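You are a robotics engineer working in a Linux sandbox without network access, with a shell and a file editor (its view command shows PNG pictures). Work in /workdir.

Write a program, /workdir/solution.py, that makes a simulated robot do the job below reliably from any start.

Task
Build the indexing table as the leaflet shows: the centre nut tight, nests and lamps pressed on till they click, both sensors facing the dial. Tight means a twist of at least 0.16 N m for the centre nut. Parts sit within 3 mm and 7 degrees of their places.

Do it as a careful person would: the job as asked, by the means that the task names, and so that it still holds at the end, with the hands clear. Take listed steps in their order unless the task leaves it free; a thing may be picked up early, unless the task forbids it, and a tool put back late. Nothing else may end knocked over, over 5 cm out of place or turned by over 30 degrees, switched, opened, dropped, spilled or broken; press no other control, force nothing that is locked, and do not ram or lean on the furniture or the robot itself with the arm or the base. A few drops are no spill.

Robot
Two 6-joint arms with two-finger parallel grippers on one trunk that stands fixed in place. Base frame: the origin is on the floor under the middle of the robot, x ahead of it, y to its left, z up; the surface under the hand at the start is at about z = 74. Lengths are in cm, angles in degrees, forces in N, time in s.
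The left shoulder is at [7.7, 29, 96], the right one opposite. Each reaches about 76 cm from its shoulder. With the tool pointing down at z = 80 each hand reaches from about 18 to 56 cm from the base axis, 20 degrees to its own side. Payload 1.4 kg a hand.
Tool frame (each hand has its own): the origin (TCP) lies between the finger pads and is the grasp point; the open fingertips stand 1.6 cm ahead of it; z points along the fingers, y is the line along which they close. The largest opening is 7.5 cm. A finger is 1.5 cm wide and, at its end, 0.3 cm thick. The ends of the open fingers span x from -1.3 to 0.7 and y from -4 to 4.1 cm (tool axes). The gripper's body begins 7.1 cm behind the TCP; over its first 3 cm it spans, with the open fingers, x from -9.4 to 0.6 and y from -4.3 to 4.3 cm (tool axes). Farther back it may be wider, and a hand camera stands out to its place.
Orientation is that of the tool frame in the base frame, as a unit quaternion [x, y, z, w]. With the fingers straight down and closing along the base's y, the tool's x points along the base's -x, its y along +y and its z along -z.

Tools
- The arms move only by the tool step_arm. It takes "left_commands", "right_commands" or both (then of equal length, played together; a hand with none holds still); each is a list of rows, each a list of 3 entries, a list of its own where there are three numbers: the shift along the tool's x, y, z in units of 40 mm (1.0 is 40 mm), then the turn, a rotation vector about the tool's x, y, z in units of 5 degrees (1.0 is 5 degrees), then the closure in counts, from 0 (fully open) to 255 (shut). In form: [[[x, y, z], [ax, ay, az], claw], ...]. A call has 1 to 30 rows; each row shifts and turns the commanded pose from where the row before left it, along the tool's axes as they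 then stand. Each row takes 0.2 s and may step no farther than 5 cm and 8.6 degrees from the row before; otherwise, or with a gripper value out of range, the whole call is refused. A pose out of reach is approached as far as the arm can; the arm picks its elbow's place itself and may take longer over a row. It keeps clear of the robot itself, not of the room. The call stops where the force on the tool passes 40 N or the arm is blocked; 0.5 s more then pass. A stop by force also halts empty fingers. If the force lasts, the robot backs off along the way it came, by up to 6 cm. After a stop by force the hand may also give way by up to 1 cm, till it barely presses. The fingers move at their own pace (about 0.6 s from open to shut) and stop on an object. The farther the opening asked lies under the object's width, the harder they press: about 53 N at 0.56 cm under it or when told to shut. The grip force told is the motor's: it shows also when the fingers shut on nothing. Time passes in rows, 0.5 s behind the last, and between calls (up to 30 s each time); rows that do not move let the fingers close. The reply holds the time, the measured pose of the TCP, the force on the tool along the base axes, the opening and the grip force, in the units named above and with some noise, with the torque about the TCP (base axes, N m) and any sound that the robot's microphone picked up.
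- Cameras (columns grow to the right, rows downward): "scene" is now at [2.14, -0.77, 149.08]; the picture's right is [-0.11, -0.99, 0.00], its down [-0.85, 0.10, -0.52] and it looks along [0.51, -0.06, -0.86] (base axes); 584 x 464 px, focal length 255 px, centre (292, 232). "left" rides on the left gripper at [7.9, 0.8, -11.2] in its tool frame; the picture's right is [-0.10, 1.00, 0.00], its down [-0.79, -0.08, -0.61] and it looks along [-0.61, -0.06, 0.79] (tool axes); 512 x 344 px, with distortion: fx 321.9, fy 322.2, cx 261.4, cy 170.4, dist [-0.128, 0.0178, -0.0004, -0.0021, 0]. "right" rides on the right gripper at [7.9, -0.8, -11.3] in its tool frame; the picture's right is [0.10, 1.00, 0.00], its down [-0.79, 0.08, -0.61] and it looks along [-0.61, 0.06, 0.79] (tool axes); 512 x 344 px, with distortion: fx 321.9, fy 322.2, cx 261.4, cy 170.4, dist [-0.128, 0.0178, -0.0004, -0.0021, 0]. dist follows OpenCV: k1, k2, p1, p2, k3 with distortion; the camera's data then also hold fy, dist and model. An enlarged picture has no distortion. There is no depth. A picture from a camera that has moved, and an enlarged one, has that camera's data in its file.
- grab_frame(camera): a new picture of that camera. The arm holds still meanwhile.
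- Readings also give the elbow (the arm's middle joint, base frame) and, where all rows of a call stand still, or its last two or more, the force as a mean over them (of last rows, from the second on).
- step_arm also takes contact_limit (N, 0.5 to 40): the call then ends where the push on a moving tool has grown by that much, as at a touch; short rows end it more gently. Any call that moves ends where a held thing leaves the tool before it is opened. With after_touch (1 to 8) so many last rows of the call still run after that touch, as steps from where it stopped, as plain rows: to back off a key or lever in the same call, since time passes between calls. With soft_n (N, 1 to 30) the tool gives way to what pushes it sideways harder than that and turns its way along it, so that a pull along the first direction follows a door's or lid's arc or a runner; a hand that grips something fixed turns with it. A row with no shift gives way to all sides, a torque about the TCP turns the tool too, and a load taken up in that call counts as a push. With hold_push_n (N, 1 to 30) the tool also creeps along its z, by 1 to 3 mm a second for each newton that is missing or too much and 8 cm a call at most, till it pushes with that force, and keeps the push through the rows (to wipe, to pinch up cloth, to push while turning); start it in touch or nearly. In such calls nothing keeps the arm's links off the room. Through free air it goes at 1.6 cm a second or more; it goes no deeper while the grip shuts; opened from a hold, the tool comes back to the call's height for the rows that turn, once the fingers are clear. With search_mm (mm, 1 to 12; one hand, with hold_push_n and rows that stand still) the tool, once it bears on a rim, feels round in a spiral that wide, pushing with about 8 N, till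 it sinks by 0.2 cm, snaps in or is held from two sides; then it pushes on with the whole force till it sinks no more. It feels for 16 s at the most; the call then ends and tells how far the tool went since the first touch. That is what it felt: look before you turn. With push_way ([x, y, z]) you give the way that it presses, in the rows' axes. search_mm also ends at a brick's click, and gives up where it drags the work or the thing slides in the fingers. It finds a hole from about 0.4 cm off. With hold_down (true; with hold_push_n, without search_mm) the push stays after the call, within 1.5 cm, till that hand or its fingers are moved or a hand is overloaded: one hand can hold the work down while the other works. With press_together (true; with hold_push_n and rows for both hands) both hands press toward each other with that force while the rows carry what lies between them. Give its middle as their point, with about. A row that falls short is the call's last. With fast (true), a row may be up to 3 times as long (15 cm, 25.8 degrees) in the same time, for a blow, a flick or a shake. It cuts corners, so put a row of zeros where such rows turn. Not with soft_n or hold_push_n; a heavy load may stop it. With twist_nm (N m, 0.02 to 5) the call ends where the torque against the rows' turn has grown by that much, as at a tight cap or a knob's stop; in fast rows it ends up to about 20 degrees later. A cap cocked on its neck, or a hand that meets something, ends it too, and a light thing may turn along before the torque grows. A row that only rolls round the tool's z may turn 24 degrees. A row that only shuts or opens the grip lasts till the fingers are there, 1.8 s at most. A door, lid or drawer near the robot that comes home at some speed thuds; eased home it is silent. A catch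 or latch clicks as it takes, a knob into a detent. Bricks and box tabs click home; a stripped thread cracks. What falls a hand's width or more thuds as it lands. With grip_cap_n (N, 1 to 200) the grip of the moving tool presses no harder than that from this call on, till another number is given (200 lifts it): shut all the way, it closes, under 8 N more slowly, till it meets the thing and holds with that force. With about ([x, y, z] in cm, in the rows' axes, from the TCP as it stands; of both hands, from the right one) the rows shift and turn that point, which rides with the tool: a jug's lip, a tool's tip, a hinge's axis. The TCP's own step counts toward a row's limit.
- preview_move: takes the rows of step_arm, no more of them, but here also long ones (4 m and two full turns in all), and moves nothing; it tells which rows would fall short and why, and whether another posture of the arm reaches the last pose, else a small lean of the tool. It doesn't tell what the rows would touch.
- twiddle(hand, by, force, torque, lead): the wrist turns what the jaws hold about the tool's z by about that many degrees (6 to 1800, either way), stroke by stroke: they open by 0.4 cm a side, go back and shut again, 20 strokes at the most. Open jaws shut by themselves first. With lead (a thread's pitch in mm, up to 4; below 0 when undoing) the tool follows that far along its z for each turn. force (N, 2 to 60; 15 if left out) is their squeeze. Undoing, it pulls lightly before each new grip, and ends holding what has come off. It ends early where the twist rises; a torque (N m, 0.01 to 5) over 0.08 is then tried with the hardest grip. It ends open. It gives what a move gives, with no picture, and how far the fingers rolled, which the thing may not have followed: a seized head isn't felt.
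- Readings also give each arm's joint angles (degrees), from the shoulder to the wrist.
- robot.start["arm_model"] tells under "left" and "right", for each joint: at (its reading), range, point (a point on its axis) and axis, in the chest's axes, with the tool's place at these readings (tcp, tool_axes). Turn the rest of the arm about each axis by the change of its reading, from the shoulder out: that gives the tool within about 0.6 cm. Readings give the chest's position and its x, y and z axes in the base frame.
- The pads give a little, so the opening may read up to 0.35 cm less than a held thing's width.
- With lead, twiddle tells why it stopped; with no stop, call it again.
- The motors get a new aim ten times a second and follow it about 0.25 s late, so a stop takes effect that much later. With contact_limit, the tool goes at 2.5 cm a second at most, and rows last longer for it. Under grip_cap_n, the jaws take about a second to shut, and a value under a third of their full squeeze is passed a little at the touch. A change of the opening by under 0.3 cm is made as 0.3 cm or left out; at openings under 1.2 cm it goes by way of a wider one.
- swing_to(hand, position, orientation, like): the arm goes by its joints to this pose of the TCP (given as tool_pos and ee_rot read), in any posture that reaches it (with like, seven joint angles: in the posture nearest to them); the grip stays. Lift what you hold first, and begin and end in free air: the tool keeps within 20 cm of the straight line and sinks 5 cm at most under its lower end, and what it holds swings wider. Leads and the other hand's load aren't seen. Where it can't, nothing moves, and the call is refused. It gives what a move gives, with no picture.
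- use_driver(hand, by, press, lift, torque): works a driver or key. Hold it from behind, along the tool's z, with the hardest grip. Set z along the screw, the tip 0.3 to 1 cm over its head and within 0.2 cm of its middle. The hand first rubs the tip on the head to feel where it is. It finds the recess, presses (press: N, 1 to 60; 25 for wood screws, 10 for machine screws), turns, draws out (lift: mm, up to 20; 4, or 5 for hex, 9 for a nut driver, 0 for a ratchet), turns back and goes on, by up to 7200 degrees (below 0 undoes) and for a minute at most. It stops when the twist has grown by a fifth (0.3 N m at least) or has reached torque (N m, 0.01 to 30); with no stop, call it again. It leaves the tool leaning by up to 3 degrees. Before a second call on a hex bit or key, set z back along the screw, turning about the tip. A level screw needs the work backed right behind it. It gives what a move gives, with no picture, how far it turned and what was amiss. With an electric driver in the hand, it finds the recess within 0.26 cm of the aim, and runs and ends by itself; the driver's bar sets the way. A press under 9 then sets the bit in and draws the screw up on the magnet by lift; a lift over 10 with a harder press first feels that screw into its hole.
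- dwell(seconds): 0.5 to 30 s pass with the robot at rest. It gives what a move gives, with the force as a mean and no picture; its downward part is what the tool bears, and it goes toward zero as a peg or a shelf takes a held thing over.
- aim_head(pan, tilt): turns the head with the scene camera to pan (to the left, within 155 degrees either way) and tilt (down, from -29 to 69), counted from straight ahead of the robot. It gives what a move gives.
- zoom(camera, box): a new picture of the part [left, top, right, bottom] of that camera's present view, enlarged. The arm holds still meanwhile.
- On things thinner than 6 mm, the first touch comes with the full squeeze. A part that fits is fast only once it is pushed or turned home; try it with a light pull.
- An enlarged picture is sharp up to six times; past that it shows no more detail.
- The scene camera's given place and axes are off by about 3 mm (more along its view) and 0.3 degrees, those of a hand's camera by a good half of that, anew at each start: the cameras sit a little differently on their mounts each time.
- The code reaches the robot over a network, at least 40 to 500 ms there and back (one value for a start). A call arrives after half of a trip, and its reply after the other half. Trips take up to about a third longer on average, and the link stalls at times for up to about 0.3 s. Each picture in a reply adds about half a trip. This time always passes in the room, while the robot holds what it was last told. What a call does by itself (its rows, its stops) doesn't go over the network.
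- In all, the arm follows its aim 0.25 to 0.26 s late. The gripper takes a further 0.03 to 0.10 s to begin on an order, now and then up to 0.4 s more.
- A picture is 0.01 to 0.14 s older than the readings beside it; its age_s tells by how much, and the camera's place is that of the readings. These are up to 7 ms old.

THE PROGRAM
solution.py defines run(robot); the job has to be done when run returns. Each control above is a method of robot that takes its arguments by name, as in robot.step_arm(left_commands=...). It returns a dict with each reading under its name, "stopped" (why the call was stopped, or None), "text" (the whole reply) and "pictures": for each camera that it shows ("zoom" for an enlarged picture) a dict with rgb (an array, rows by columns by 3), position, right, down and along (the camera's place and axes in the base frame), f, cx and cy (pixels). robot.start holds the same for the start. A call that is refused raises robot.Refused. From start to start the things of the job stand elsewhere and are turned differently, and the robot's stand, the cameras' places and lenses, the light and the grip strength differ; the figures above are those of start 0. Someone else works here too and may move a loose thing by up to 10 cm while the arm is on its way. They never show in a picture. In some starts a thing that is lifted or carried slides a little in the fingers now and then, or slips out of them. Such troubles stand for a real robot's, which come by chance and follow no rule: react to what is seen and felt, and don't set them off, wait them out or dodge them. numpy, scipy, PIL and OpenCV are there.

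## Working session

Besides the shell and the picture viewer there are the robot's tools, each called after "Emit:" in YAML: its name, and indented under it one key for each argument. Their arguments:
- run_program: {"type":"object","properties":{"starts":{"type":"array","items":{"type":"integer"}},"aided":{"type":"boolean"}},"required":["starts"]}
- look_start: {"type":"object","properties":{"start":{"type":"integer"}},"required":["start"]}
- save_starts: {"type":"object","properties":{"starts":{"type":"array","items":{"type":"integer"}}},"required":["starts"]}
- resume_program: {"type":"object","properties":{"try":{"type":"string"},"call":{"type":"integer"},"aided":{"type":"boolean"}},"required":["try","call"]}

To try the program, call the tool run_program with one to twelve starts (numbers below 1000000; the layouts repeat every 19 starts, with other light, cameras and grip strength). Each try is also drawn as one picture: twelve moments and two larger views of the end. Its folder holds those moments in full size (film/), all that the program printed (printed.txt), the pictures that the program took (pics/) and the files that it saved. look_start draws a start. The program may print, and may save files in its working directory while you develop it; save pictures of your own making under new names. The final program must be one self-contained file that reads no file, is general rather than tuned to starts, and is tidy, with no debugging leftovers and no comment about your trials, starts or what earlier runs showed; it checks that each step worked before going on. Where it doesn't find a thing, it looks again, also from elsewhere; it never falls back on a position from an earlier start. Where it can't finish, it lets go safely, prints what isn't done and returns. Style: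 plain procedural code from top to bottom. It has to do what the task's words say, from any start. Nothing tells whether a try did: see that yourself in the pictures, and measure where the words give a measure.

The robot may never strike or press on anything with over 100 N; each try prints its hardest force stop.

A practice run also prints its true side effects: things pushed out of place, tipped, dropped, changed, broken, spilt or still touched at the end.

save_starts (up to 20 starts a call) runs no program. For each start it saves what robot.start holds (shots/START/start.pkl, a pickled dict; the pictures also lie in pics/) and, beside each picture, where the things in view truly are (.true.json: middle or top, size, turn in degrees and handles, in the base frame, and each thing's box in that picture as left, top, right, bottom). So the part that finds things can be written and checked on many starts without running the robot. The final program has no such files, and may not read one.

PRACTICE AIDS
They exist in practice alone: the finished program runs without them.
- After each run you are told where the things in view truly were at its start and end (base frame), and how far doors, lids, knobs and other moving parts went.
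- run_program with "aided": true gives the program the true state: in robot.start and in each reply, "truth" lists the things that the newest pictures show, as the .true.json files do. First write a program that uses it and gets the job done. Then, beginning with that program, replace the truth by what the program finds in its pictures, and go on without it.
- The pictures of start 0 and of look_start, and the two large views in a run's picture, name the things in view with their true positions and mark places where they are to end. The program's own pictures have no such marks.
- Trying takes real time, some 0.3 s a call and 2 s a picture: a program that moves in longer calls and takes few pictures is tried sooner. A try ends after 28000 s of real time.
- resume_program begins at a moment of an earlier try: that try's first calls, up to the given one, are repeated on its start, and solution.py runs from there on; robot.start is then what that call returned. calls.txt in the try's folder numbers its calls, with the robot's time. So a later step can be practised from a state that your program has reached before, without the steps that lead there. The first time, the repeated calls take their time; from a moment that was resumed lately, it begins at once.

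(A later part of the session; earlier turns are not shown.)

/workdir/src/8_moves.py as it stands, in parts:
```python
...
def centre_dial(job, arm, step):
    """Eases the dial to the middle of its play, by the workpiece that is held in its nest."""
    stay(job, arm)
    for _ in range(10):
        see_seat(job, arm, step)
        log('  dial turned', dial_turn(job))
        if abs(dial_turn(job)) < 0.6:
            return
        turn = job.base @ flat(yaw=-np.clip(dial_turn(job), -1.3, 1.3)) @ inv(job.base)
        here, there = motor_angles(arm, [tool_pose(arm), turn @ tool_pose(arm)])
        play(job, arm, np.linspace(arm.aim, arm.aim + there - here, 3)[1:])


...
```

Emit:
run_program:
  starts: [286,287,288,289,290,291,292,293,294,295,296,282]

```text
start 286: the program ran to its end; ended at 1844 s after 1242 calls; force stops 0; side effects: none; picture: runs/049_start286/film.png
truly, at the start (base frame, cm): short bush middle [33.7, 19.0, 74.6], turned 65.0 degrees; tall bush middle [31.0, 32.5, 74.9], turned -80.0 degrees; drive crank middle [58.7, -40.2, 75.4], turned 168.0 degrees; star wheel middle [42.2, 55.7, 75.8], turned -168.0 degrees; dial plate middle [46.7, 37.1, 75.1], turned 6.0 degrees; red workpiece middle [59.9, -8.3, 75.2], turned -43.0 degrees; yellow workpiece middle [44.8, -42.5, 75.2], turned -165.0 degrees; green workpiece middle [54.6, -29.3, 75.2], turned -19.0 degrees; blue workpiece middle [49.0, -28.8, 75.2], turned 141.0 degrees; light sensor middle [54.9, 55.9, 75.4], turned -158.0 degrees; sensor post middle [33.0, 38.6, 77.6], turned 26.0 degrees; light sensor middle [59.1, 30.2, 75.4], turned 45.0 degrees; centre nut middle [62.0, 23.3, 74.8], turned -141.0 degrees; dial nest middle [34.1, -7.8, 74.9], turned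 73.0 degrees; dial nest middle [32.6, 3.4, 74.9], turned -5.0 degrees; dial nest middle [61.3, 2.5, 74.9], turned 113.0 degrees
truly, at the end (base frame, cm): short bush middle [46.0, 5.0, 77.2], turned -65.0 degrees; tall bush middle [46.0, 12.0, 77.5], turned -5.0 degrees; drive crank middle [46.0, 4.0, 79.2], turned -90.0 degrees; star wheel middle [46.0, 12.0, 80.2], turned 180.0 degrees; dial plate middle [46.0, 11.9, 82.1], turned 0.0 degrees; red workpiece middle [40.6, 11.9, 83.9], turned -4.0 degrees; yellow workpiece middle [45.9, 6.5, 83.9], turned 150.0 degrees; green workpiece middle [51.4, 12.0, 83.9], turned -62.0 degrees; blue workpiece middle [46.0, 17.3, 83.9], turned 105.0 degrees; sensor post middle [46.0, 21.6, 80.2], turned 90.0 degrees; light sensor middle [46.0, 21.1, 84.2], turned 1.0 degrees; sensor post middle [55.6, 12.0, 80.2], turned 90.0 degrees; light sensor middle [55.2, 12.0, 84.2], turned -90.0 degrees; centre nut middle [46.0, 12.0, 84.1], turned -71.0 degrees; dial nest middle [51.4, 11.9, 82.6], turned -92.0 degrees; dial nest middle [46.0, 17.3, 82.6], turned -172.0 degrees

start 287: the program ran to its end; ended at 2140 s after 1354 calls; force stops 0; side effects: none; picture: runs/049_start287/film.png
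truly, at the start (base frame, cm): short bush middle [58.8, -23.5, 74.6], turned 43.0 degrees; tall bush middle [34.7, 33.5, 74.9], turned -81.0 degrees; drive crank middle [39.8, -44.1, 75.4], turned -162.0 degrees; star wheel middle [55.4, 44.9, 75.8], turned -150.0 degrees; dial plate middle [59.5, 26.0, 75.1], turned -82.0 degrees; red workpiece middle [52.6, -55.6, 75.2], turned -58.0 degrees; yellow workpiece middle [76.4, -35.2, 75.2], turned 49.0 degrees; green workpiece middle [44.7, -33.4, 75.2], turned -155.0 degrees; blue workpiece middle [34.6, -26.8, 75.2], turned 30.0 degrees; sensor post middle [55.1, 13.2, 77.6], turned 96.0 degrees; light sensor middle [68.4, 3.6, 75.4], turned -105.0 degrees; sensor post middle [39.9, 29.8, 77.6], turned -121.0 degrees; light sensor middle [36.5, 39.3, 75.4], turned 19.0 degrees; centre nut middle [36.9, 2.1, 74.8], turned 114.0 degrees; dial nest middle [69.7, -6.0, 74.9], turned 67.0 degrees; dial nest middle [64.7, -33.0, 74.9], turned -115.0 degrees
truly, at the end (base frame, cm): tall bush middle [51.0, -3.0, 77.5], turned -106.0 degrees; drive crank middle [51.0, -11.0, 79.2], turned -90.0 degrees; star wheel middle [51.0, -3.0, 80.2], turned 180.0 degrees; dial plate middle [51.0, -3.0, 82.1], turned -90.0 degrees; red workpiece middle [45.6, -3.0, 83.9], turned -33.0 degrees; yellow workpiece middle [51.0, -8.4, 83.9], turned 45.0 degrees; green workpiece middle [56.4, -3.0, 83.9], turned 155.0 degrees; blue workpiece middle [51.0, 2.4, 83.9], turned -23.0 degrees; sensor post middle [51.0, 6.6, 80.2], turned 0.0 degrees; light sensor middle [51.0, 6.2, 84.2], turned 1.0 degrees; sensor post middle [60.6, -3.0, 80.2], turned 91.0 degrees; light sensor middle [60.1, -3.0, 84.2], turned -90.0 degrees; centre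 nut middle [51.0, -3.0, 84.1], turned 155.0 degrees; dial nest middle [51.0, 2.4, 82.6], turned -8.0 degrees; dial nest middle [51.0, -8.4, 82.6], turned -55.0 degrees; dial nest middle [56.4, -3.0, 82.6], turned -80.0 degrees

start 288: the program ran to its end; ended at 1566 s after 1174 calls; force stops 0; side effects: none; picture: runs/049_start288/film.png
truly, at the start (base frame, cm): short bush middle [40.9, -32.7, 74.6], turned 149.0 degrees; tall bush middle [29.1, 49.5, 74.9], turned -147.0 degrees; drive crank middle [33.4, -23.6, 75.4], turned -161.0 degrees; star wheel middle [36.9, 26.3, 75.8], turned 45.0 degrees; dial plate middle [53.5, 30.6, 75.1], turned 173.0 degrees; red workpiece middle [31.1, -4.3, 75.2], turned 71.0 degrees; yellow workpiece middle [63.1, -32.5, 75.2], turned 161.0 degrees; green workpiece middle [66.9, -9.9, 75.2], turned -65.0 degrees; blue workpiece middle [50.0, -38.6, 75.2], turned -145.0 degrees; sensor post middle [48.8, 48.0, 77.6], turned 178.0 degrees; sensor post middle [64.9, 30.4, 77.6], turned -82.0 degrees; light sensor middle [35.4, 54.9, 75.4], turned -16.0 degrees; centre nut middle [32.6, 42.6, 74.8], turned -18.0 degrees; dial nest middle [44.1, -22.7, 74.9], turned -54.0 degrees; dial nest middle [73.9, -16.6, 74.9], turned 180.0 degrees; dial nest middle [62.5, 10.4, 74.9], turned 117.0 degrees
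truly, at the end (base frame, cm): tall bush middle [46.0, 7.0, 77.5], turned 7.0 degrees; drive crank middle [46.0, -1.0, 79.2], turned -90.0 degrees; star wheel middle [46.0, 7.0, 80.2], turned 90.0 degrees; dial plate middle [46.0, 7.0, 82.1], turned 180.0 degrees; red workpiece middle [40.6, 7.0, 83.9], turned -41.0 degrees; yellow workpiece middle [45.9, 1.6, 83.9], turned 146.0 degrees; green workpiece middle [51.3, 6.9, 83.9], turned -66.0 degrees; blue workpiece middle [46.0, 12.3, 83.9], turned -174.0 degrees; sensor post middle [55.6, 7.0, 80.2], turned -180.0 degrees; light sensor middle [46.0, 16.1, 84.2], turned 1.0 degrees; sensor post middle [46.0, 16.6, 80.2], turned -180.0 degrees; light sensor middle [55.2, 7.0, 84.2], turned -90.0 degrees; centre nut middle [46.0, 7.0, 84.1], turned -37.0 degrees; dial nest middle [46.0, 1.6, 82.6], turned -14.0 degrees; dial nest middle [40.6, 7.0, 82.6], turned -170.0 degrees; dial nest middle [46.0, 12.4, 82.6], turned -154.0 degrees

start 289: the program ran to its end; ended at 1710 s after 1316 calls; force stops 0; side effects: none; picture: runs/049_start289/film.png
truly, at the start (base frame, cm): short bush middle [34.0, 9.3, 74.6], turned 178.0 degrees; tall bush middle [32.3, -3.1, 74.9], turned 53.0 degrees; drive crank middle [56.5, -50.6, 75.4], turned -19.0 degrees; star wheel middle [62.5, 39.8, 75.8], turned 61.0 degrees; dial plate middle [47.5, 17.6, 75.1], turned 178.0 degrees; red workpiece middle [60.1, -26.3, 75.2], turned 1.0 degrees; yellow workpiece middle [54.6, -31.1, 75.2], turned -68.0 degrees; green workpiece middle [50.9, -41.0, 75.2], turned -4.0 degrees; blue workpiece middle [36.8, -44.6, 75.2], turned -94.0 degrees; sensor post middle [40.2, 33.0, 77.6], turned -54.0 degrees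; light sensor middle [34.7, 18.0, 75.4], turned 59.0 degrees; sensor post middle [35.0, 40.2, 77.6], turned 111.0 degrees; light sensor middle [41.0, 44.9, 75.4], turned 65.0 degrees; centre nut middle [63.5, -6.3, 74.8], turned -130.0 degrees; dial nest middle [65.1, 2.2, 74.9], turned 96.0 degrees; dial nest middle [43.3, -48.0, 74.9], turned -142.0 degrees
truly, at the end (base frame, cm): short bush middle [46.0, -10.0, 77.2], turned -53.0 degrees; tall bush middle [46.0, -3.0, 77.5], turned 104.0 degrees; drive crank middle [46.0, -11.0, 79.2], turned -90.0 degrees; star wheel middle [46.0, -3.0, 80.2], turned 0.0 degrees; dial plate middle [46.0, -3.0, 82.1], turned 180.0 degrees; red workpiece middle [40.6, -3.0, 83.9], turned -56.0 degrees; yellow workpiece middle [46.0, -8.4, 83.9], turned -59.0 degrees; green workpiece middle [51.3, -3.0, 83.9], turned -69.0 degrees; blue workpiece middle [46.0, 2.4, 83.9], turned -121.0 degrees; sensor post middle [55.6, -3.0, 80.2], turned 0.0 degrees; light sensor middle [55.2, -3.1, 84.2], turned -90.0 degrees; sensor post middle [46.0, 6.6, 80.2], turned 90.0 degrees; light sensor middle [46.0, 6.2, 84.2], turned 0.0 degrees; centre nut middle [46.0, -3.0, 84.1], turned -60.0 degrees; dial nest middle [40.6, -2.9, 82.6], turned -54.0 degrees; dial nest middle [46.0, 2.4, 82.6], turned -48.0 degrees
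tall bush: it slipped out of the fingers
tall bush: it slipped out of the fingers

start 290: the program ran to its end; ended at 2033 s after 1223 calls; force stops 0; side effects: none; picture: runs/049_start290/film.png
truly, at the start (base frame, cm): short bush middle [34.3, -13.0, 74.6], turned 39.0 degrees; tall bush middle [37.5, 18.3, 74.9], turned -6.0 degrees; drive crank middle [33.7, -28.8, 75.4], turned -89.0 degrees; star wheel middle [37.6, 29.9, 75.8], turned -140.0 degrees; dial plate middle [58.3, 45.2, 75.1], turned 14.0 degrees; red workpiece middle [58.8, -27.6, 75.2], turned 70.0 degrees; yellow workpiece middle [43.2, -35.9, 75.2], turned 5.0 degrees; green workpiece middle [64.6, -14.0, 75.2], turned -93.0 degrees; blue workpiece middle [42.4, -49.1, 75.2], turned 24.0 degrees; sensor post middle [37.6, 46.8, 77.6], turned 44.0 degrees; light sensor middle [35.3, 41.1, 75.4], turned -49.0 degrees; sensor post middle [48.2, 30.0, 77.6], turned -61.0 degrees; light sensor middle [54.2, 20.2, 75.4], turned -102.0 degrees; centre nut middle [43.8, 42.2, 74.8], turned 142.0 degrees; dial nest middle [43.8, -42.2, 74.9], turned 116.0 degrees; dial nest middle [50.9, -33.9, 74.9], turned 145.0 degrees
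truly, at the end (base frame, cm): short bush middle [46.0, -5.0, 77.2], turned 115.0 degrees; tall bush middle [46.0, 2.0, 77.5], turned -116.0 degrees; drive crank middle [46.0, -6.0, 79.2], turned -90.0 degrees; star wheel middle [46.0, 2.0, 80.2], turned -180.0 degrees; dial plate middle [46.0, 1.9, 82.1], turned 0.0 degrees; red workpiece middle [40.6, 1.9, 83.9], turned 31.0 degrees; yellow workpiece middle [46.0, -3.5, 83.9], turned -47.0 degrees; green workpiece middle [51.3, 2.0, 83.9], turned -92.0 degrees; blue workpiece middle [46.0, 7.3, 83.9], turned -11.0 degrees; sensor post middle [55.6, 2.0, 80.2], turned 90.0 degrees; light sensor middle [46.0, 11.1, 84.2], turned 0.0 degrees; sensor post middle [46.0, 11.6, 80.2], turned -90.0 degrees; light sensor middle [55.2, 2.0, 84.2], turned -89.0 degrees; centre nut middle [46.0, 2.0, 84.1], turned 162.0 degrees; dial nest middle [45.9, 7.3, 82.6], turned -122.0 degrees; dial nest middle [51.4, 2.0, 82.6], turned -146.0 degrees

start 291: the program ran to its end; ended at 2289 s after 1303 calls; force stops 0; side effects: none; picture: runs/049_start291/film.png
truly, at the start (base frame, cm): short bush middle [33.1, -18.0, 74.6], turned 91.0 degrees; tall bush middle [33.9, 6.9, 74.9], turned -50.0 degrees; drive crank middle [38.6, -57.1, 75.4], turned 58.0 degrees; star wheel middle [38.2, 16.6, 75.8], turned -76.0 degrees; dial plate middle [53.8, 20.1, 75.1], turned -173.0 degrees; red workpiece middle [49.0, -43.9, 75.2], turned -79.0 degrees; yellow workpiece middle [38.9, -39.6, 75.2], turned -14.0 degrees; green workpiece middle [69.3, -45.4, 75.2], turned 101.0 degrees; blue workpiece middle [32.1, -43.5, 75.2], turned 18.0 degrees; sensor post middle [38.7, 29.5, 77.6], turned -54.0 degrees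; light sensor middle [43.0, 44.3, 75.4], turned 8.0 degrees; sensor post middle [54.3, 38.9, 77.6], turned -3.0 degrees; light sensor middle [62.1, 6.1, 75.4], turned -103.0 degrees; centre nut middle [31.6, -0.1, 74.8], turned -174.0 degrees; dial nest middle [31.5, -33.8, 74.9], turned -133.0 degrees; dial nest middle [40.8, -30.3, 74.9], turned 66.0 degrees
truly, at the end (base frame, cm): short bush middle [46.0, -15.0, 77.2], turned 11.0 degrees; tall bush middle [46.0, -8.0, 77.5], turned 135.0 degrees; drive crank middle [46.0, -16.0, 79.2], turned -90.0 degrees; star wheel middle [46.0, -8.0, 80.2], turned 0.0 degrees; dial plate middle [46.0, -8.0, 82.1], turned 180.0 degrees; red workpiece middle [40.6, -8.0, 83.9], turned 103.0 degrees; yellow workpiece middle [45.9, -13.4, 83.9], turned -34.0 degrees; green workpiece middle [51.4, -8.0, 83.9], turned 100.0 degrees; blue workpiece middle [45.9, -2.7, 83.9], turned -27.0 degrees; sensor post middle [46.0, 1.6, 80.2], turned -90.0 degrees; light sensor middle [55.1, -8.0, 84.2], turned -90.0 degrees; sensor post middle [55.6, -8.0, 80.2], turned 0.0 degrees; light sensor middle [46.0, 1.2, 84.2], turned 0.0 degrees; centre nut middle [46.0, -8.0, 84.1], turned 146.0 degrees; dial nest middle [46.0, -2.6, 82.6], turned -27.0 degrees; dial nest middle [51.4, -8.0, 82.6], turned 177.0 degrees

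start 292: the program ran to its end; ended at 1904 s after 1362 calls; force stops 0; side effects: none; picture: runs/049_start292/film.png
truly, at the start (base frame, cm): short bush middle [62.8, -21.2, 74.6], turned -5.0 degrees; tall bush middle [48.5, 46.2, 74.9], turned 120.0 degrees; drive crank middle [34.7, -27.3, 75.4], turned -38.0 degrees; star wheel middle [60.8, 18.5, 75.8], turned -140.0 degrees; dial plate middle [64.8, 36.7, 75.1], turned -30.0 degrees; red workpiece middle [55.5, -45.6, 75.2], turned -148.0 degrees; yellow workpiece middle [32.0, -41.0, 75.2], turned 109.0 degrees; green workpiece middle [38.3, -46.6, 75.2], turned 141.0 degrees; sensor post middle [36.9, 30.2, 77.6], turned 13.0 degrees; light sensor middle [34.3, 41.1, 75.4], turned 116.0 degrees; sensor post middle [45.6, 17.2, 77.6], turned 44.0 degrees; light sensor middle [48.3, 32.2, 75.4], turned 170.0 degrees; centre nut middle [39.2, 49.4, 74.8], turned 14.0 degrees; dial nest middle [54.7, -20.3, 74.9], turned 168.0 degrees; dial nest middle [47.6, -48.0, 74.9], turned -164.0 degrees; dial nest middle [46.6, -21.4, 74.9], turned -45.0 degrees
truly, at the end (base frame, cm): tall bush middle [46.0, 2.0, 77.5], turned 139.0 degrees; drive crank middle [46.0, -6.0, 79.2], turned -90.0 degrees; dial plate middle [46.0, 1.9, 82.1], turned -90.0 degrees; red workpiece middle [40.6, 1.9, 83.9], turned -79.0 degrees; yellow workpiece middle [46.0, -3.5, 83.9], turned 65.0 degrees; green workpiece middle [51.3, 1.9, 83.9], turned 97.0 degrees; blue workpiece middle [46.0, 7.4, 83.9], turned 51.0 degrees; sensor post middle [46.0, 11.6, 80.2], turned -90.0 degrees; light sensor middle [46.0, 11.1, 84.2], turned 0.0 degrees; sensor post middle [55.6, 2.0, 80.2], turned 89.0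 degrees; light sensor middle [55.2, 1.9, 84.2], turned -91.0 degrees; centre nut middle [46.0, 2.0, 84.1], turned 4.0 degrees; dial nest middle [46.0, -3.5, 82.6], turned -72.0 degrees; dial nest middle [51.4, 1.9, 82.6], turned -119.0 degrees; dial nest middle [40.6, 1.9, 82.6], turned 75.0 degrees; dial nest middle [46.0, 7.3, 82.6], turned 75.0 degrees
tall bush: it isn't where it was
left post: it slipped out of the fingers

start 293: the program ran to its end; ended at 1536 s after 1198 calls; force stops 0; side effects: none; picture: runs/049_start293/film.png
truly, at the start (base frame, cm): short bush middle [31.3, 1.0, 74.6], turned -121.0 degrees; tall bush middle [31.9, -7.8, 74.9], turned -52.0 degrees; drive crank middle [35.3, -41.1, 75.4], turned -112.0 degrees; star wheel middle [35.7, 26.9, 75.8], turned 13.0 degrees; dial plate middle [53.5, 29.0, 75.1], turned -82.0 degrees; red workpiece middle [54.6, -28.1, 75.2], turned -84.0 degrees; yellow workpiece middle [39.7, -26.0, 75.2], turned -140.0 degrees; green workpiece middle [32.1, -21.4, 75.2], turned 100.0 degrees; blue workpiece middle [65.9, -47.1, 75.2], turned 86.0 degrees; sensor post middle [37.0, 44.2, 77.6], turned 77.0 degrees; light sensor middle [35.4, 36.5, 75.4], turned 98.0 degrees; sensor post middle [42.4, 40.9, 77.6], turned 138.0 degrees; light sensor middle [41.7, 50.2, 75.4], turned -78.0 degrees; centre nut middle [77.0, 24.4, 74.8], turned -59.0 degrees; dial nest middle [54.8, -22.3, 74.9], turned 78.0 degrees; dial nest middle [43.9, -19.3, 74.9], turned -40.0 degrees
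truly, at the end (base frame, cm): short bush middle [46.0, -5.0, 77.2], turned 179.0 degrees; tall bush middle [46.0, 2.0, 77.5], turned 33.0 degrees; drive crank middle [46.0, -6.0, 79.2], turned -90.0 degrees; star wheel middle [46.0, 2.0, 80.2], turned 0.0 degrees; dial plate middle [46.0, 1.9, 82.1], turned 0.0 degrees; red workpiece middle [40.5, 1.9, 83.9], turned -139.0 degrees; yellow workpiece middle [46.0, -3.4, 83.9], turned 143.0 degrees; green workpiece middle [51.3, 1.9, 83.9], turned 119.0 degrees; blue workpiece middle [46.0, 7.4, 83.9], turned 175.0 degrees; sensor post middle [55.6, 2.0, 80.2], turned 0.0 degrees; light sensor middle [46.0, 11.2, 84.2], turned 0.0 degrees; sensor post middle [46.0, 11.6, 80.2], turned -180.0 degrees; light sensor middle [55.2, 2.0, 84.2], turned -90.0 degrees; centre nut middle [46.0, 2.0, 84.1], turned -28.0 degrees; dial nest middle [51.4, 1.9, 82.6], turned 143.0 degrees; dial nest middle [40.6, 1.9, 82.6], turned -4.0 degrees
green lamp: it isn't where it was

start 294: the program ran to its end; ended at 2033 s after 1427 calls; force stops 0; side effects: none; picture: runs/049_start294/film.png
truly, at the start (base frame, cm): short bush middle [50.0, -51.8, 74.6], turned 142.0 degrees; tall bush middle [31.1, 2.3, 74.9], turned 6.0 degrees; drive crank middle [30.7, -21.2, 75.4], turned -136.0 degrees; star wheel middle [31.9, 14.2, 75.8], turned 83.0 degrees; dial plate middle [54.0, 22.6, 75.1], turned -160.0 degrees; red workpiece middle [32.3, -39.8, 75.2], turned -116.0 degrees; yellow workpiece middle [41.1, -49.3, 75.2], turned -32.0 degrees; green workpiece middle [33.9, -10.1, 75.2], turned -136.0 degrees; blue workpiece middle [39.3, -35.8, 75.2], turned 45.0 degrees; sensor post middle [43.1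, 43.3, 77.6], turned 78.0 degrees; light sensor middle [62.3, 44.7, 75.4], turned -113.0 degrees; sensor post middle [40.6, 20.0, 77.6], turned 122.0 degrees; light sensor middle [67.7, 0.4, 75.4], turned -106.0 degrees; centre nut middle [61.5, 4.4, 74.8], turned -110.0 degrees; dial nest middle [32.9, -32.4, 74.9], turned 26.0 degrees; dial nest middle [62.7, -20.0, 74.9], turned -165.0 degrees
truly, at the end (base frame, cm): tall bush middle [46.0, -3.0, 77.5], turned -51.0 degrees; drive crank middle [46.0, -11.0, 79.2], turned -91.0 degrees; star wheel middle [46.0, -3.0, 80.2], turned 0.0 degrees; dial plate middle [46.0, -3.1, 82.1], turned -89.0 degrees; red workpiece middle [40.6, -3.1, 83.9], turned 75.0 degrees; yellow workpiece middle [46.1, -8.5, 83.9], turned -51.0 degrees; green workpiece middle [51.4, -2.9, 83.9], turned -144.0 degrees; blue workpiece middle [45.9, 2.3, 83.9], turned 1.0 degrees; sensor post middle [46.0, 6.6, 80.2], turned -90.0 degrees; light sensor middle [55.1, -3.0, 84.2], turned -90.0 degrees; sensor post middle [55.6, -3.0, 80.2], turned 90.0 degrees; light sensor middle [45.9, 6.2, 84.2], turned 0.0 degrees; centre nut middle [46.0, -3.0, 84.1], turned -70.0 degrees; dial nest middle [40.6, -3.1, 82.6], turned -161.0 degrees; dial nest middle [45.9, 2.3, 82.6], turned 172.0 degrees; dial nest middle [46.1, -8.5, 82.6], turned 142.0 degrees
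tall bush: it isn't where it was

start 295: the program ran to its end; ended at 1915 s after 1366 calls; force stops 0; side effects: none; picture: runs/049_start295/film.png
truly, at the start (base frame, cm): short bush middle [41.4, -20.5, 74.6], turned -68.0 degrees; tall bush middle [40.7, 18.0, 74.9], turned 43.0 degrees; drive crank middle [37.8, -48.2, 75.4], turned 167.0 degrees; star wheel middle [37.9, 34.0, 75.8], turned -140.0 degrees; dial plate middle [56.4, 23.9, 75.1], turned -171.0 degrees; red workpiece middle [66.6, -41.6, 75.2], turned -50.0 degrees; yellow workpiece middle [53.7, -47.6, 75.2], turned 110.0 degrees; green workpiece middle [33.7, -16.6, 75.2], turned 168.0 degrees; blue workpiece middle [44.1, -32.7, 75.2], turned 51.0 degrees; sensor post middle [68.0, 46.6, 77.6], turned -84.0 degrees; light sensor middle [51.9, 45.4, 75.4], turned -81.0 degrees; sensor post middle [69.0, 41.8, 77.6], turned 170.0 degrees; centre nut middle [34.9, 18.4, 74.8], turned -43.0 degrees; dial nest middle [68.5, -34.6, 74.9], turned -165.0 degrees; dial nest middle [55.5, -19.7, 74.9], turned 35.0 degrees; dial nest middle [31.7, 3.6, 74.9], turned -113.0 degrees
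truly, at the end (base frame, cm): short bush middle [46.0, -5.0, 77.2], turned -118.0 degrees; tall bush middle [46.0, 2.0, 77.5], turned -128.0 degrees; drive crank middle [46.0, -6.0, 79.2], turned -90.0 degrees; star wheel middle [46.0, 2.0, 80.2], turned 180.0 degrees; dial plate middle [46.0, 2.0, 82.1], turned 180.0 degrees; red workpiece middle [40.6, 2.1, 83.9], turned -86.0 degrees; yellow workpiece middle [45.9, -3.3, 83.9], turned -40.0 degrees; green workpiece middle [51.3, 2.0, 83.9], turned -134.0 degrees; blue workpiece middle [46.0, 7.4, 83.9], turned 9.0 degrees; sensor post middle [55.6, 2.0, 80.2], turned -90.0 degrees; light sensor middle [55.1, 2.0, 84.2], turned -90.0 degrees; sensor post middle [46.0, 11.6, 80.2], turned -180.0 degrees; light sensor middle [46.0, 11.2, 84.2], turned 0.0 degrees; centre nut middle [46.0, 2.0, 84.1], turned -83.0 degrees; dial nest middle [40.6, 2.1, 82.6], turned 163.0 degrees; dial nest middle [46.0, -3.4, 82.6], turned -142.0 degrees
red workpiece: it slipped out of the fingers
left post: it isn't where it was

start 296: the program ran to its end; ended at 2050 s after 1236 calls; force stops 0; side effects: none; picture: runs/049_start296/film.png
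truly, at the start (base frame, cm): short bush middle [43.5, -19.5, 74.6], turned 153.0 degrees; tall bush middle [62.8, -1.2, 74.9], turned 15.0 degrees; drive crank middle [34.4, -31.2, 75.4], turned 15.0 degrees; star wheel middle [38.5, 21.8, 75.8], turned 89.0 degrees; dial plate middle [54.7, 27.7, 75.1], turned -39.0 degrees; red workpiece middle [46.7, -45.8, 75.2], turned -170.0 degrees; yellow workpiece middle [39.8, -40.5, 75.2], turned 173.0 degrees; green workpiece middle [56.7, -45.9, 75.2], turned 173.0 degrees; blue workpiece middle [61.2, -26.8, 75.2], turned 124.0 degrees; sensor post middle [30.4, 14.6, 77.6], turned 162.0 degrees; light sensor middle [64.0, 47.4, 75.4], turned 156.0 degrees; sensor post middle [32.9, 48.2, 77.6], turned 53.0 degrees; light sensor middle [50.7, 47.1, 75.4], turned -135.0 degrees; centre nut middle [37.2, 34.0, 74.8], turned -82.0 degrees; dial nest middle [61.2, -34.0, 74.9], turned 117.0 degrees; dial nest middle [31.3, -8.6, 74.9], turned -134.0 degrees
truly, at the end (base frame, cm): short bush middle [46.0, -5.0, 77.2], turned 152.0 degrees; tall bush middle [46.0, 2.0, 77.5], turned -11.0 degrees; drive crank middle [46.0, -6.0, 79.2], turned -90.0 degrees; star wheel middle [46.0, 2.0, 80.2], turned 0.0 degrees; dial plate middle [46.0, 1.9, 82.1], turned 0.0 degrees; red workpiece middle [40.6, 2.0, 83.9], turned 125.0 degrees; yellow workpiece middle [45.9, -3.5, 83.9], turned 133.0 degrees; green workpiece middle [51.3, 1.9, 83.9], turned 179.0 degrees; blue workpiece middle [46.0, 7.4, 83.9], turned 133.0 degrees; sensor post middle [46.0, 11.6, 80.2], turned -180.0 degrees; light sensor middle [46.0, 11.2, 84.2], turned 0.0 degrees; sensor post middle [55.6, 2.0, 80.2], turned 90.0 degrees; light sensor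 middle [55.2, 2.0, 84.2], turned -90.0 degrees; centre nut middle [46.0, 2.0, 84.1], turned -113.0 degrees; dial nest middle [51.4, 1.9, 82.6], turned 175.0 degrees; dial nest middle [46.0, 7.3, 82.6], turned -44.0 degrees

start 282: the program ran to its end; ended at 2128 s after 1406 calls; force stops 0; side effects: none; picture: runs/049_start282/film.png
truly, at the start (base frame, cm): short bush middle [39.2, -14.2, 74.6], turned 106.0 degrees; tall bush middle [37.7, 12.8, 74.9], turned 161.0 degrees; drive crank middle [59.5, -34.2, 75.4], turned -101.0 degrees; star wheel middle [38.3, 32.3, 75.8], turned 39.0 degrees; dial plate middle [55.3, 36.1, 75.1], turned -94.0 degrees; red workpiece middle [46.3, -21.6, 75.2], turned 128.0 degrees; yellow workpiece middle [40.8, -26.2, 75.2], turned -174.0 degrees; green workpiece middle [50.1, -14.3, 75.2], turned -56.0 degrees; blue workpiece middle [42.5, -48.6, 75.2], turned -170.0 degrees; sensor post middle [40.2, 21.5, 77.6], turned -69.0 degrees; light sensor middle [41.9, 43.2, 75.4], turned -10.0 degrees; centre nut middle [55.2, 55.4, 74.8], turned -15.0 degrees; dial nest middle [36.6, -0.8, 74.9], turned -103.0 degrees; dial nest middle [67.8, -17.5, 74.9], turned 52.0 degrees; dial nest middle [70.3, -0.6, 74.9], turned -77.0 degrees; dial nest middle [58.1, -19.5, 74.9], turned -170.0 degrees
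truly, at the end (base frame, cm): short bush middle [51.0, 0.0, 77.2], turned 166.0 degrees; tall bush middle [51.0, 7.0, 77.5], turned 11.0 degrees; drive crank middle [51.0, -1.0, 79.2], turned -90.0 degrees; star wheel middle [51.0, 7.0, 80.2], turned 91.0 degrees; dial plate middle [51.0, 6.9, 82.1], turned -89.0 degrees; red workpiece middle [45.6, 6.8, 83.9], turned 70.0 degrees; yellow workpiece middle [51.2, 1.5, 83.9], turned 124.0 degrees; green workpiece middle [56.4, 7.0, 83.9], turned -56.0 degrees; blue workpiece middle [50.9, 12.3, 83.9], turned 176.0 degrees; sensor post middle [60.6, 7.0, 80.2], turned 1.0 degrees; light sensor middle [51.0, 16.1, 84.2], turned -1.0 degrees; sensor post middle [51.0, 16.6, 80.2], turned 0.0 degrees; light sensor middle [60.1, 7.0, 84.2], turned -89.0 degrees; centre nut middle [51.0, 7.0, 84.1], turned -25.0 degrees; dial nest middle [50.9, 12.3, 82.6], turned 132.0 degrees; dial nest middle [51.1, 1.5, 82.6], turned 93.0 degrees
star wheel: it slipped out of the fingers
```

```bash
cd /workdir; for d in runs/049_start*; do echo "== ${d#runs/049_start}: $(grep -E "dial turned|TURN BACK|FIRST END|SPOILT|AGAIN END|FINAL|TROUBLE setup|CRASH|TROUBLE last" $d/log.txt | sed -E 's/^\[[0-9 ]+\] +//; s/dial turned //' | awk '{if ($1 ~ /^-?[0-9]/) printf "%.1f ", $1; else printf "\n   %s | ", $0}')"; done | cut -c1-200
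```

```text
== 282: -0.4 
   FIRST END 20 -0.528 | 
   TURN BACK -3.128 left 0.0 0.034 None | -3.2 -3.2 -3.2 -3.2 -3.0 -2.0 -1.7 -1.2 -1.0 -0.8 
   SPOILT 2.066 | 
   TURN BACK 2.203 left 0.0 0.061 None | 2.2 2.2 2.2 2.2 2.2 2.0 1.7 0.4 
   AGAIN END 20 0.19 | 
   TURN BACK 2.79 left 0.0 0.051 None | 2.7 2.7 2.6 2.6 2.5 1.7 1.1 0.9 0.7 0.6 
   SPOILT -2.237 | 
   TURN BACK -2.492 left 0.0 0.047 None | -2.5 -2.5 -2.5 -2.6 -2.5 -2.4 -2.3 -1.8 -0.7 0.7 
   FINAL 1.359 | 
== 286: -0.5 
   FIRST END 20 -0.581 | 
   TURN BACK -3.181 left 0.0 0.0 None | -4.0 -4.1 -4.2 -4.2 -3.6 -3.4 -2.5 -1.4 -1.1 -0.8 
   SPOILT 2.052 | 
   TURN BACK 2.33 left 0.0 0.0 None | 1.9 1.7 1.6 1.5 1.4 0.8 0.2 
   AGAIN END 20 -0.53 | 
   TURN BACK 2.07 left 0.0 0.0 None | 1.4 1.2 1.1 1.0 1.0 0.8 0.6 0.3 
   SPOILT -2.633 | 
   TURN BACK -2.539 left 0.0 0.0 None | -2.6 -2.6 -2.7 -2.7 -2.7 -2.6 -2.5 -0.8 -0.7 -0.4 
   FINAL 0.001 | 
== 287: -1.3 -1.4 -1.3 -0.9 -0.6 -0.5 
   FIRST END 20 0.157 | 
   TURN BACK -2.443 right 15.0 0.222 None | -2.5 -2.4 -2.2 -1.7 -1.4 -1.1 -0.5 
   SPOILT 2.337 | 
   TURN BACK 2.448 right 15.0 0.222 None | 2.1 1.9 1.8 1.7 1.7 1.2 0.7 0.6 
   AGAIN END 20 0.855 | 
   TURN BACK 3.455 right 15.0 0.222 None | 3.4 3.3 3.2 3.0 2.4 2.0 0.7 0.6 0.2 
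   SPOILT -2.523 | 
   TURN BACK -2.415 right 15.0 0.222 None | -2.8 -2.7 -2.7 -2.5 -2.2 -1.7 -1.2 -0.7 -0.1 
   FINAL -0.277 | 
== 288: -2.5 -2.5 -2.5 -2.5 -2.5 -2.2 -0.7 -0.2 
   FIRST END 20 0.397 | 
   TURN BACK -2.203 left 0.0 0.0 None | -2.5 -2.7 -2.8 -2.8 -2.7 -2.6 -2.4 -1.6 -0.8 -0.5 
   SPOILT 2.184 | 
   TURN BACK 2.438 left 0.0 0.0 None | 2.4 2.5 2.5 2.5 2.3 2.0 1.6 -0.2 
   AGAIN END 20 0.051 | 
   TURN BACK 2.651 left 0.0 0.0 None | 2.4 2.3 2.3 2.2 2.1 1.7 1.4 1.1 0.7 0.5 
   SPOILT -2.348 | 
   TURN BACK -2.532 left 0.0 0.0 None | -2.5 -2.5 -2.5 -2.5 -2.5 -2.4 -2.3 -2.1 -1.5 -0.6 
   FINAL -0.305 | 
== 289: -2.1 -2.4 -2.5 -2.5 -2.5 -2.3 -1.6 -0.6 
   FIRST END 20 0.183 | 
   TURN BACK -2.417 right 0.0 0.008 None | 0.8 0.9 0.9 0.8 0.8 0.7 0.7 0.6 
   SPOILT 3.139 | 
   TURN BACK 2.928 right 0.0 0.01 None | 3.1 3.2 3.2 3.2 3.1 3.1 2.7 1.6 1.3 0.3 
   AGAIN END 20 0.01 | 
   TURN BACK 2.61 right 0.0 0.011 None | 3.1 3.3 3.3 3.3 3.3 3.3 3.2 2.9 2.8 1.8 
   SPOILT -1.457 | 
   TURN BACK -1.909 right 0.0 0.016 None | -1.7 -1.7 -1.6 -1.6 -1.6 -1.2 -0.4 
   FINAL -0.144 | 
== 290: 0.0 
   FIRST END 20 0.089 | 
   TURN BACK -2.511 left 0.0 0.001 None | -2.5 -2.5 -2.4 -2.3 -2.2 -1.9 -1.7 -1.4 -1.2 -1.1 
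   SPOILT 1.925 | 
   TURN BACK 2.178 left 0.0 0.001 None | 2.3 2.3 2.3 2.2 2.2 1.8 1.1 0.7 0.1 
   AGAIN END 20 0.033 | 
   TURN BACK 2.633 left 0.0 0.002 None | 2.5 2.4 2.3 2.2 2.1 1.1 1.0 0.8 0.6 
   SPOILT -2.311 | 
   TURN BACK -2.226 left 0.0 0.0 None | -2.3 -2.3 -2.3 -2.3 -2.1 -1.8 0.0 
   FINAL 0.456 | 
== 291: -1.1 -1.0 -1.0 -0.9 -0.9 -0.8 -0.7 -0.5 
   FIRST END 20 0.131 | 
   TURN BACK -2.469 right 0.0 0.0 None | -2.4 -2.4 -2.2 -1.7 -1.4 -1.0 -0.6 -0.3 
   SPOILT 2.46 | 
   TURN BACK 2.529 right 0.0 0.0 None | 2.6 2.5 2.5 2.3 2.0 1.0 0.6 
   AGAIN END 20 0.288 | 
   TURN BACK 2.888 right 0.0 0.0 None | 2.9 2.9 2.9 2.7 2.5 1.9 1.2 0.6 
   SPOILT -1.955 | 
   TURN BACK -2.052 right 0.0 0.0 None | -1.8 -1.6 -1.5 -1.1 -0.6 -0.3 
   FINAL -0.003 | 
== 292: -1.3 -1.3 -1.3 -1.3 -1.3 -1.3 -1.2 -0.4 
   FIRST END 20 0.468 | 
   TURN BACK -2.132 left 0.0 0.017 None | -2.3 -2.4 -2.5 -2.5 -2.4 -2.4 -2.0 -1.5 -1.3 -1.0 
   SPOILT 2.055 | 
   TURN BACK 2.296 left 0.0 0.018 None | 2.1 2.0 1.9 1.8 1.8 1.7 1.6 1.3 -0.2 
   AGAIN END 20 -0.477 | 
   TURN BACK 2.123 left 0.0 0.019 None | 2.1 2.1 2.0 1.8 1.5 1.2 0.9 0.7 0.5 
   SPOILT -2.268 | 
   TURN BACK -2.46 left 0.0 0.01 None | -2.5 -2.5 -2.5 -2.5 -2.5 -2.5 -2.4 -2.4 -1.0 -0.4 
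   FINAL 0.142 | 
== 293: 0.9 0.8 0.7 0.7 0.6 0.6 
   FIRST END 20 0.551 | 
   TURN BACK -2.049 left 0.0 0.0 None | -2.1 -2.2 -2.2 -2.2 -2.1 -1.9 -1.2 -0.5 
   SPOILT 2.481 | 
   TURN BACK 2.582 left 0.0 0.0 None | 2.5 2.5 2.5 2.4 2.3 2.2 1.9 0.4 
   AGAIN END 20 0.292 | 
   TURN BACK 2.892 left 0.0 0.001 None | 1.4 1.3 1.3 1.3 1.2 1.2 0.9 0.5 
   SPOILT -2.583 | 
   TURN BACK -2.564 left 0.0 0.0 None | -2.7 -2.7 -2.8 -2.9 -2.8 -2.7 -2.6 -2.1 -1.1 -0.4 
   FINAL -0.039 | 
== 294: -0.6 -0.7 -0.7 -0.7 -0.6 -0.5 
   FIRST END 20 0.104 | 
   TURN BACK -2.496 right 0.0 0.0 None | -2.8 -2.7 -2.6 -2.3 -1.8 -1.5 -1.1 -0.7 -0.6 
   SPOILT 2.201 | 
   TURN BACK 2.499 right 0.0 0.0 None | 2.3 2.2 2.2 2.1 1.6 0.7 0.0 
   AGAIN END 20 -0.347 | 
   TURN BACK 2.253 right 0.0 0.0 None | 1.3 1.1 1.1 1.0 0.9 0.8 0.5 
   SPOILT -2.062 | 
   TURN BACK -1.865 right 0.0 0.0 None | -2.6 -2.9 -2.9 -2.7 -2.3 -1.9 -1.5 -0.8 -0.0 
   FINAL 0.928 | 
== 295: -0.7 -0.7 -0.7 -0.7 -0.7 -0.7 -0.7 -0.6 -0.6 
   FIRST END 20 0.002 | 
   TURN BACK -2.598 right 0.0 0.009 None | -2.6 -2.4 -2.4 -2.3 -2.2 -2.1 -1.7 -0.4 
   SPOILT 2.582 | 
   TURN BACK 2.599 right 0.0 0.006 None | 2.6 2.6 2.6 2.6 2.6 2.5 2.4 0.8 0.7 -0.8 
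   AGAIN END 20 -1.034 | 
   TURN BACK 1.566 right 0.0 0.009 None | 1.5 1.4 1.3 1.2 1.1 1.1 1.1 1.1 1.2 1.1 
   TROUBLE setup it doesn't sit right Traceback (most recent call last): | 
   SPOILT -1.793 | -1.4 -1.3 -1.3 -1.3 -1.2 -1.1 -0.9 -0.4 
   FINAL -0.273 | 
== 296: -1.6 -1.5 -1.4 -1.3 -0.9 -0.4 
   FIRST END 20 -0.043 | 
   TURN BACK -2.643 left 10.0 0.099 None | -2.7 -2.7 -2.7 -2.5 -2.4 -1.9 -1.4 -0.9 -0.7 -0.7 
   SPOILT 2.412 | 
   TURN BACK 2.813 left 10.0 0.099 None | 2.6 2.5 2.5 2.2 2.0 1.6 1.0 0.5 
   AGAIN END 20 -0.072 | 
   TURN BACK 2.528 left 10.0 0.099 None | 2.5 2.5 2.5 2.2 2.1 1.8 1.5 1.0 0.7 0.3 
   SPOILT -2.525 | 
   TURN BACK -2.887 left 10.0 0.099 None | -2.8 -2.8 -2.9 -2.8 -2.4 -2.1 -1.6 -0.9 -0.7 -0.4 
   FINAL -0.141 | 
```

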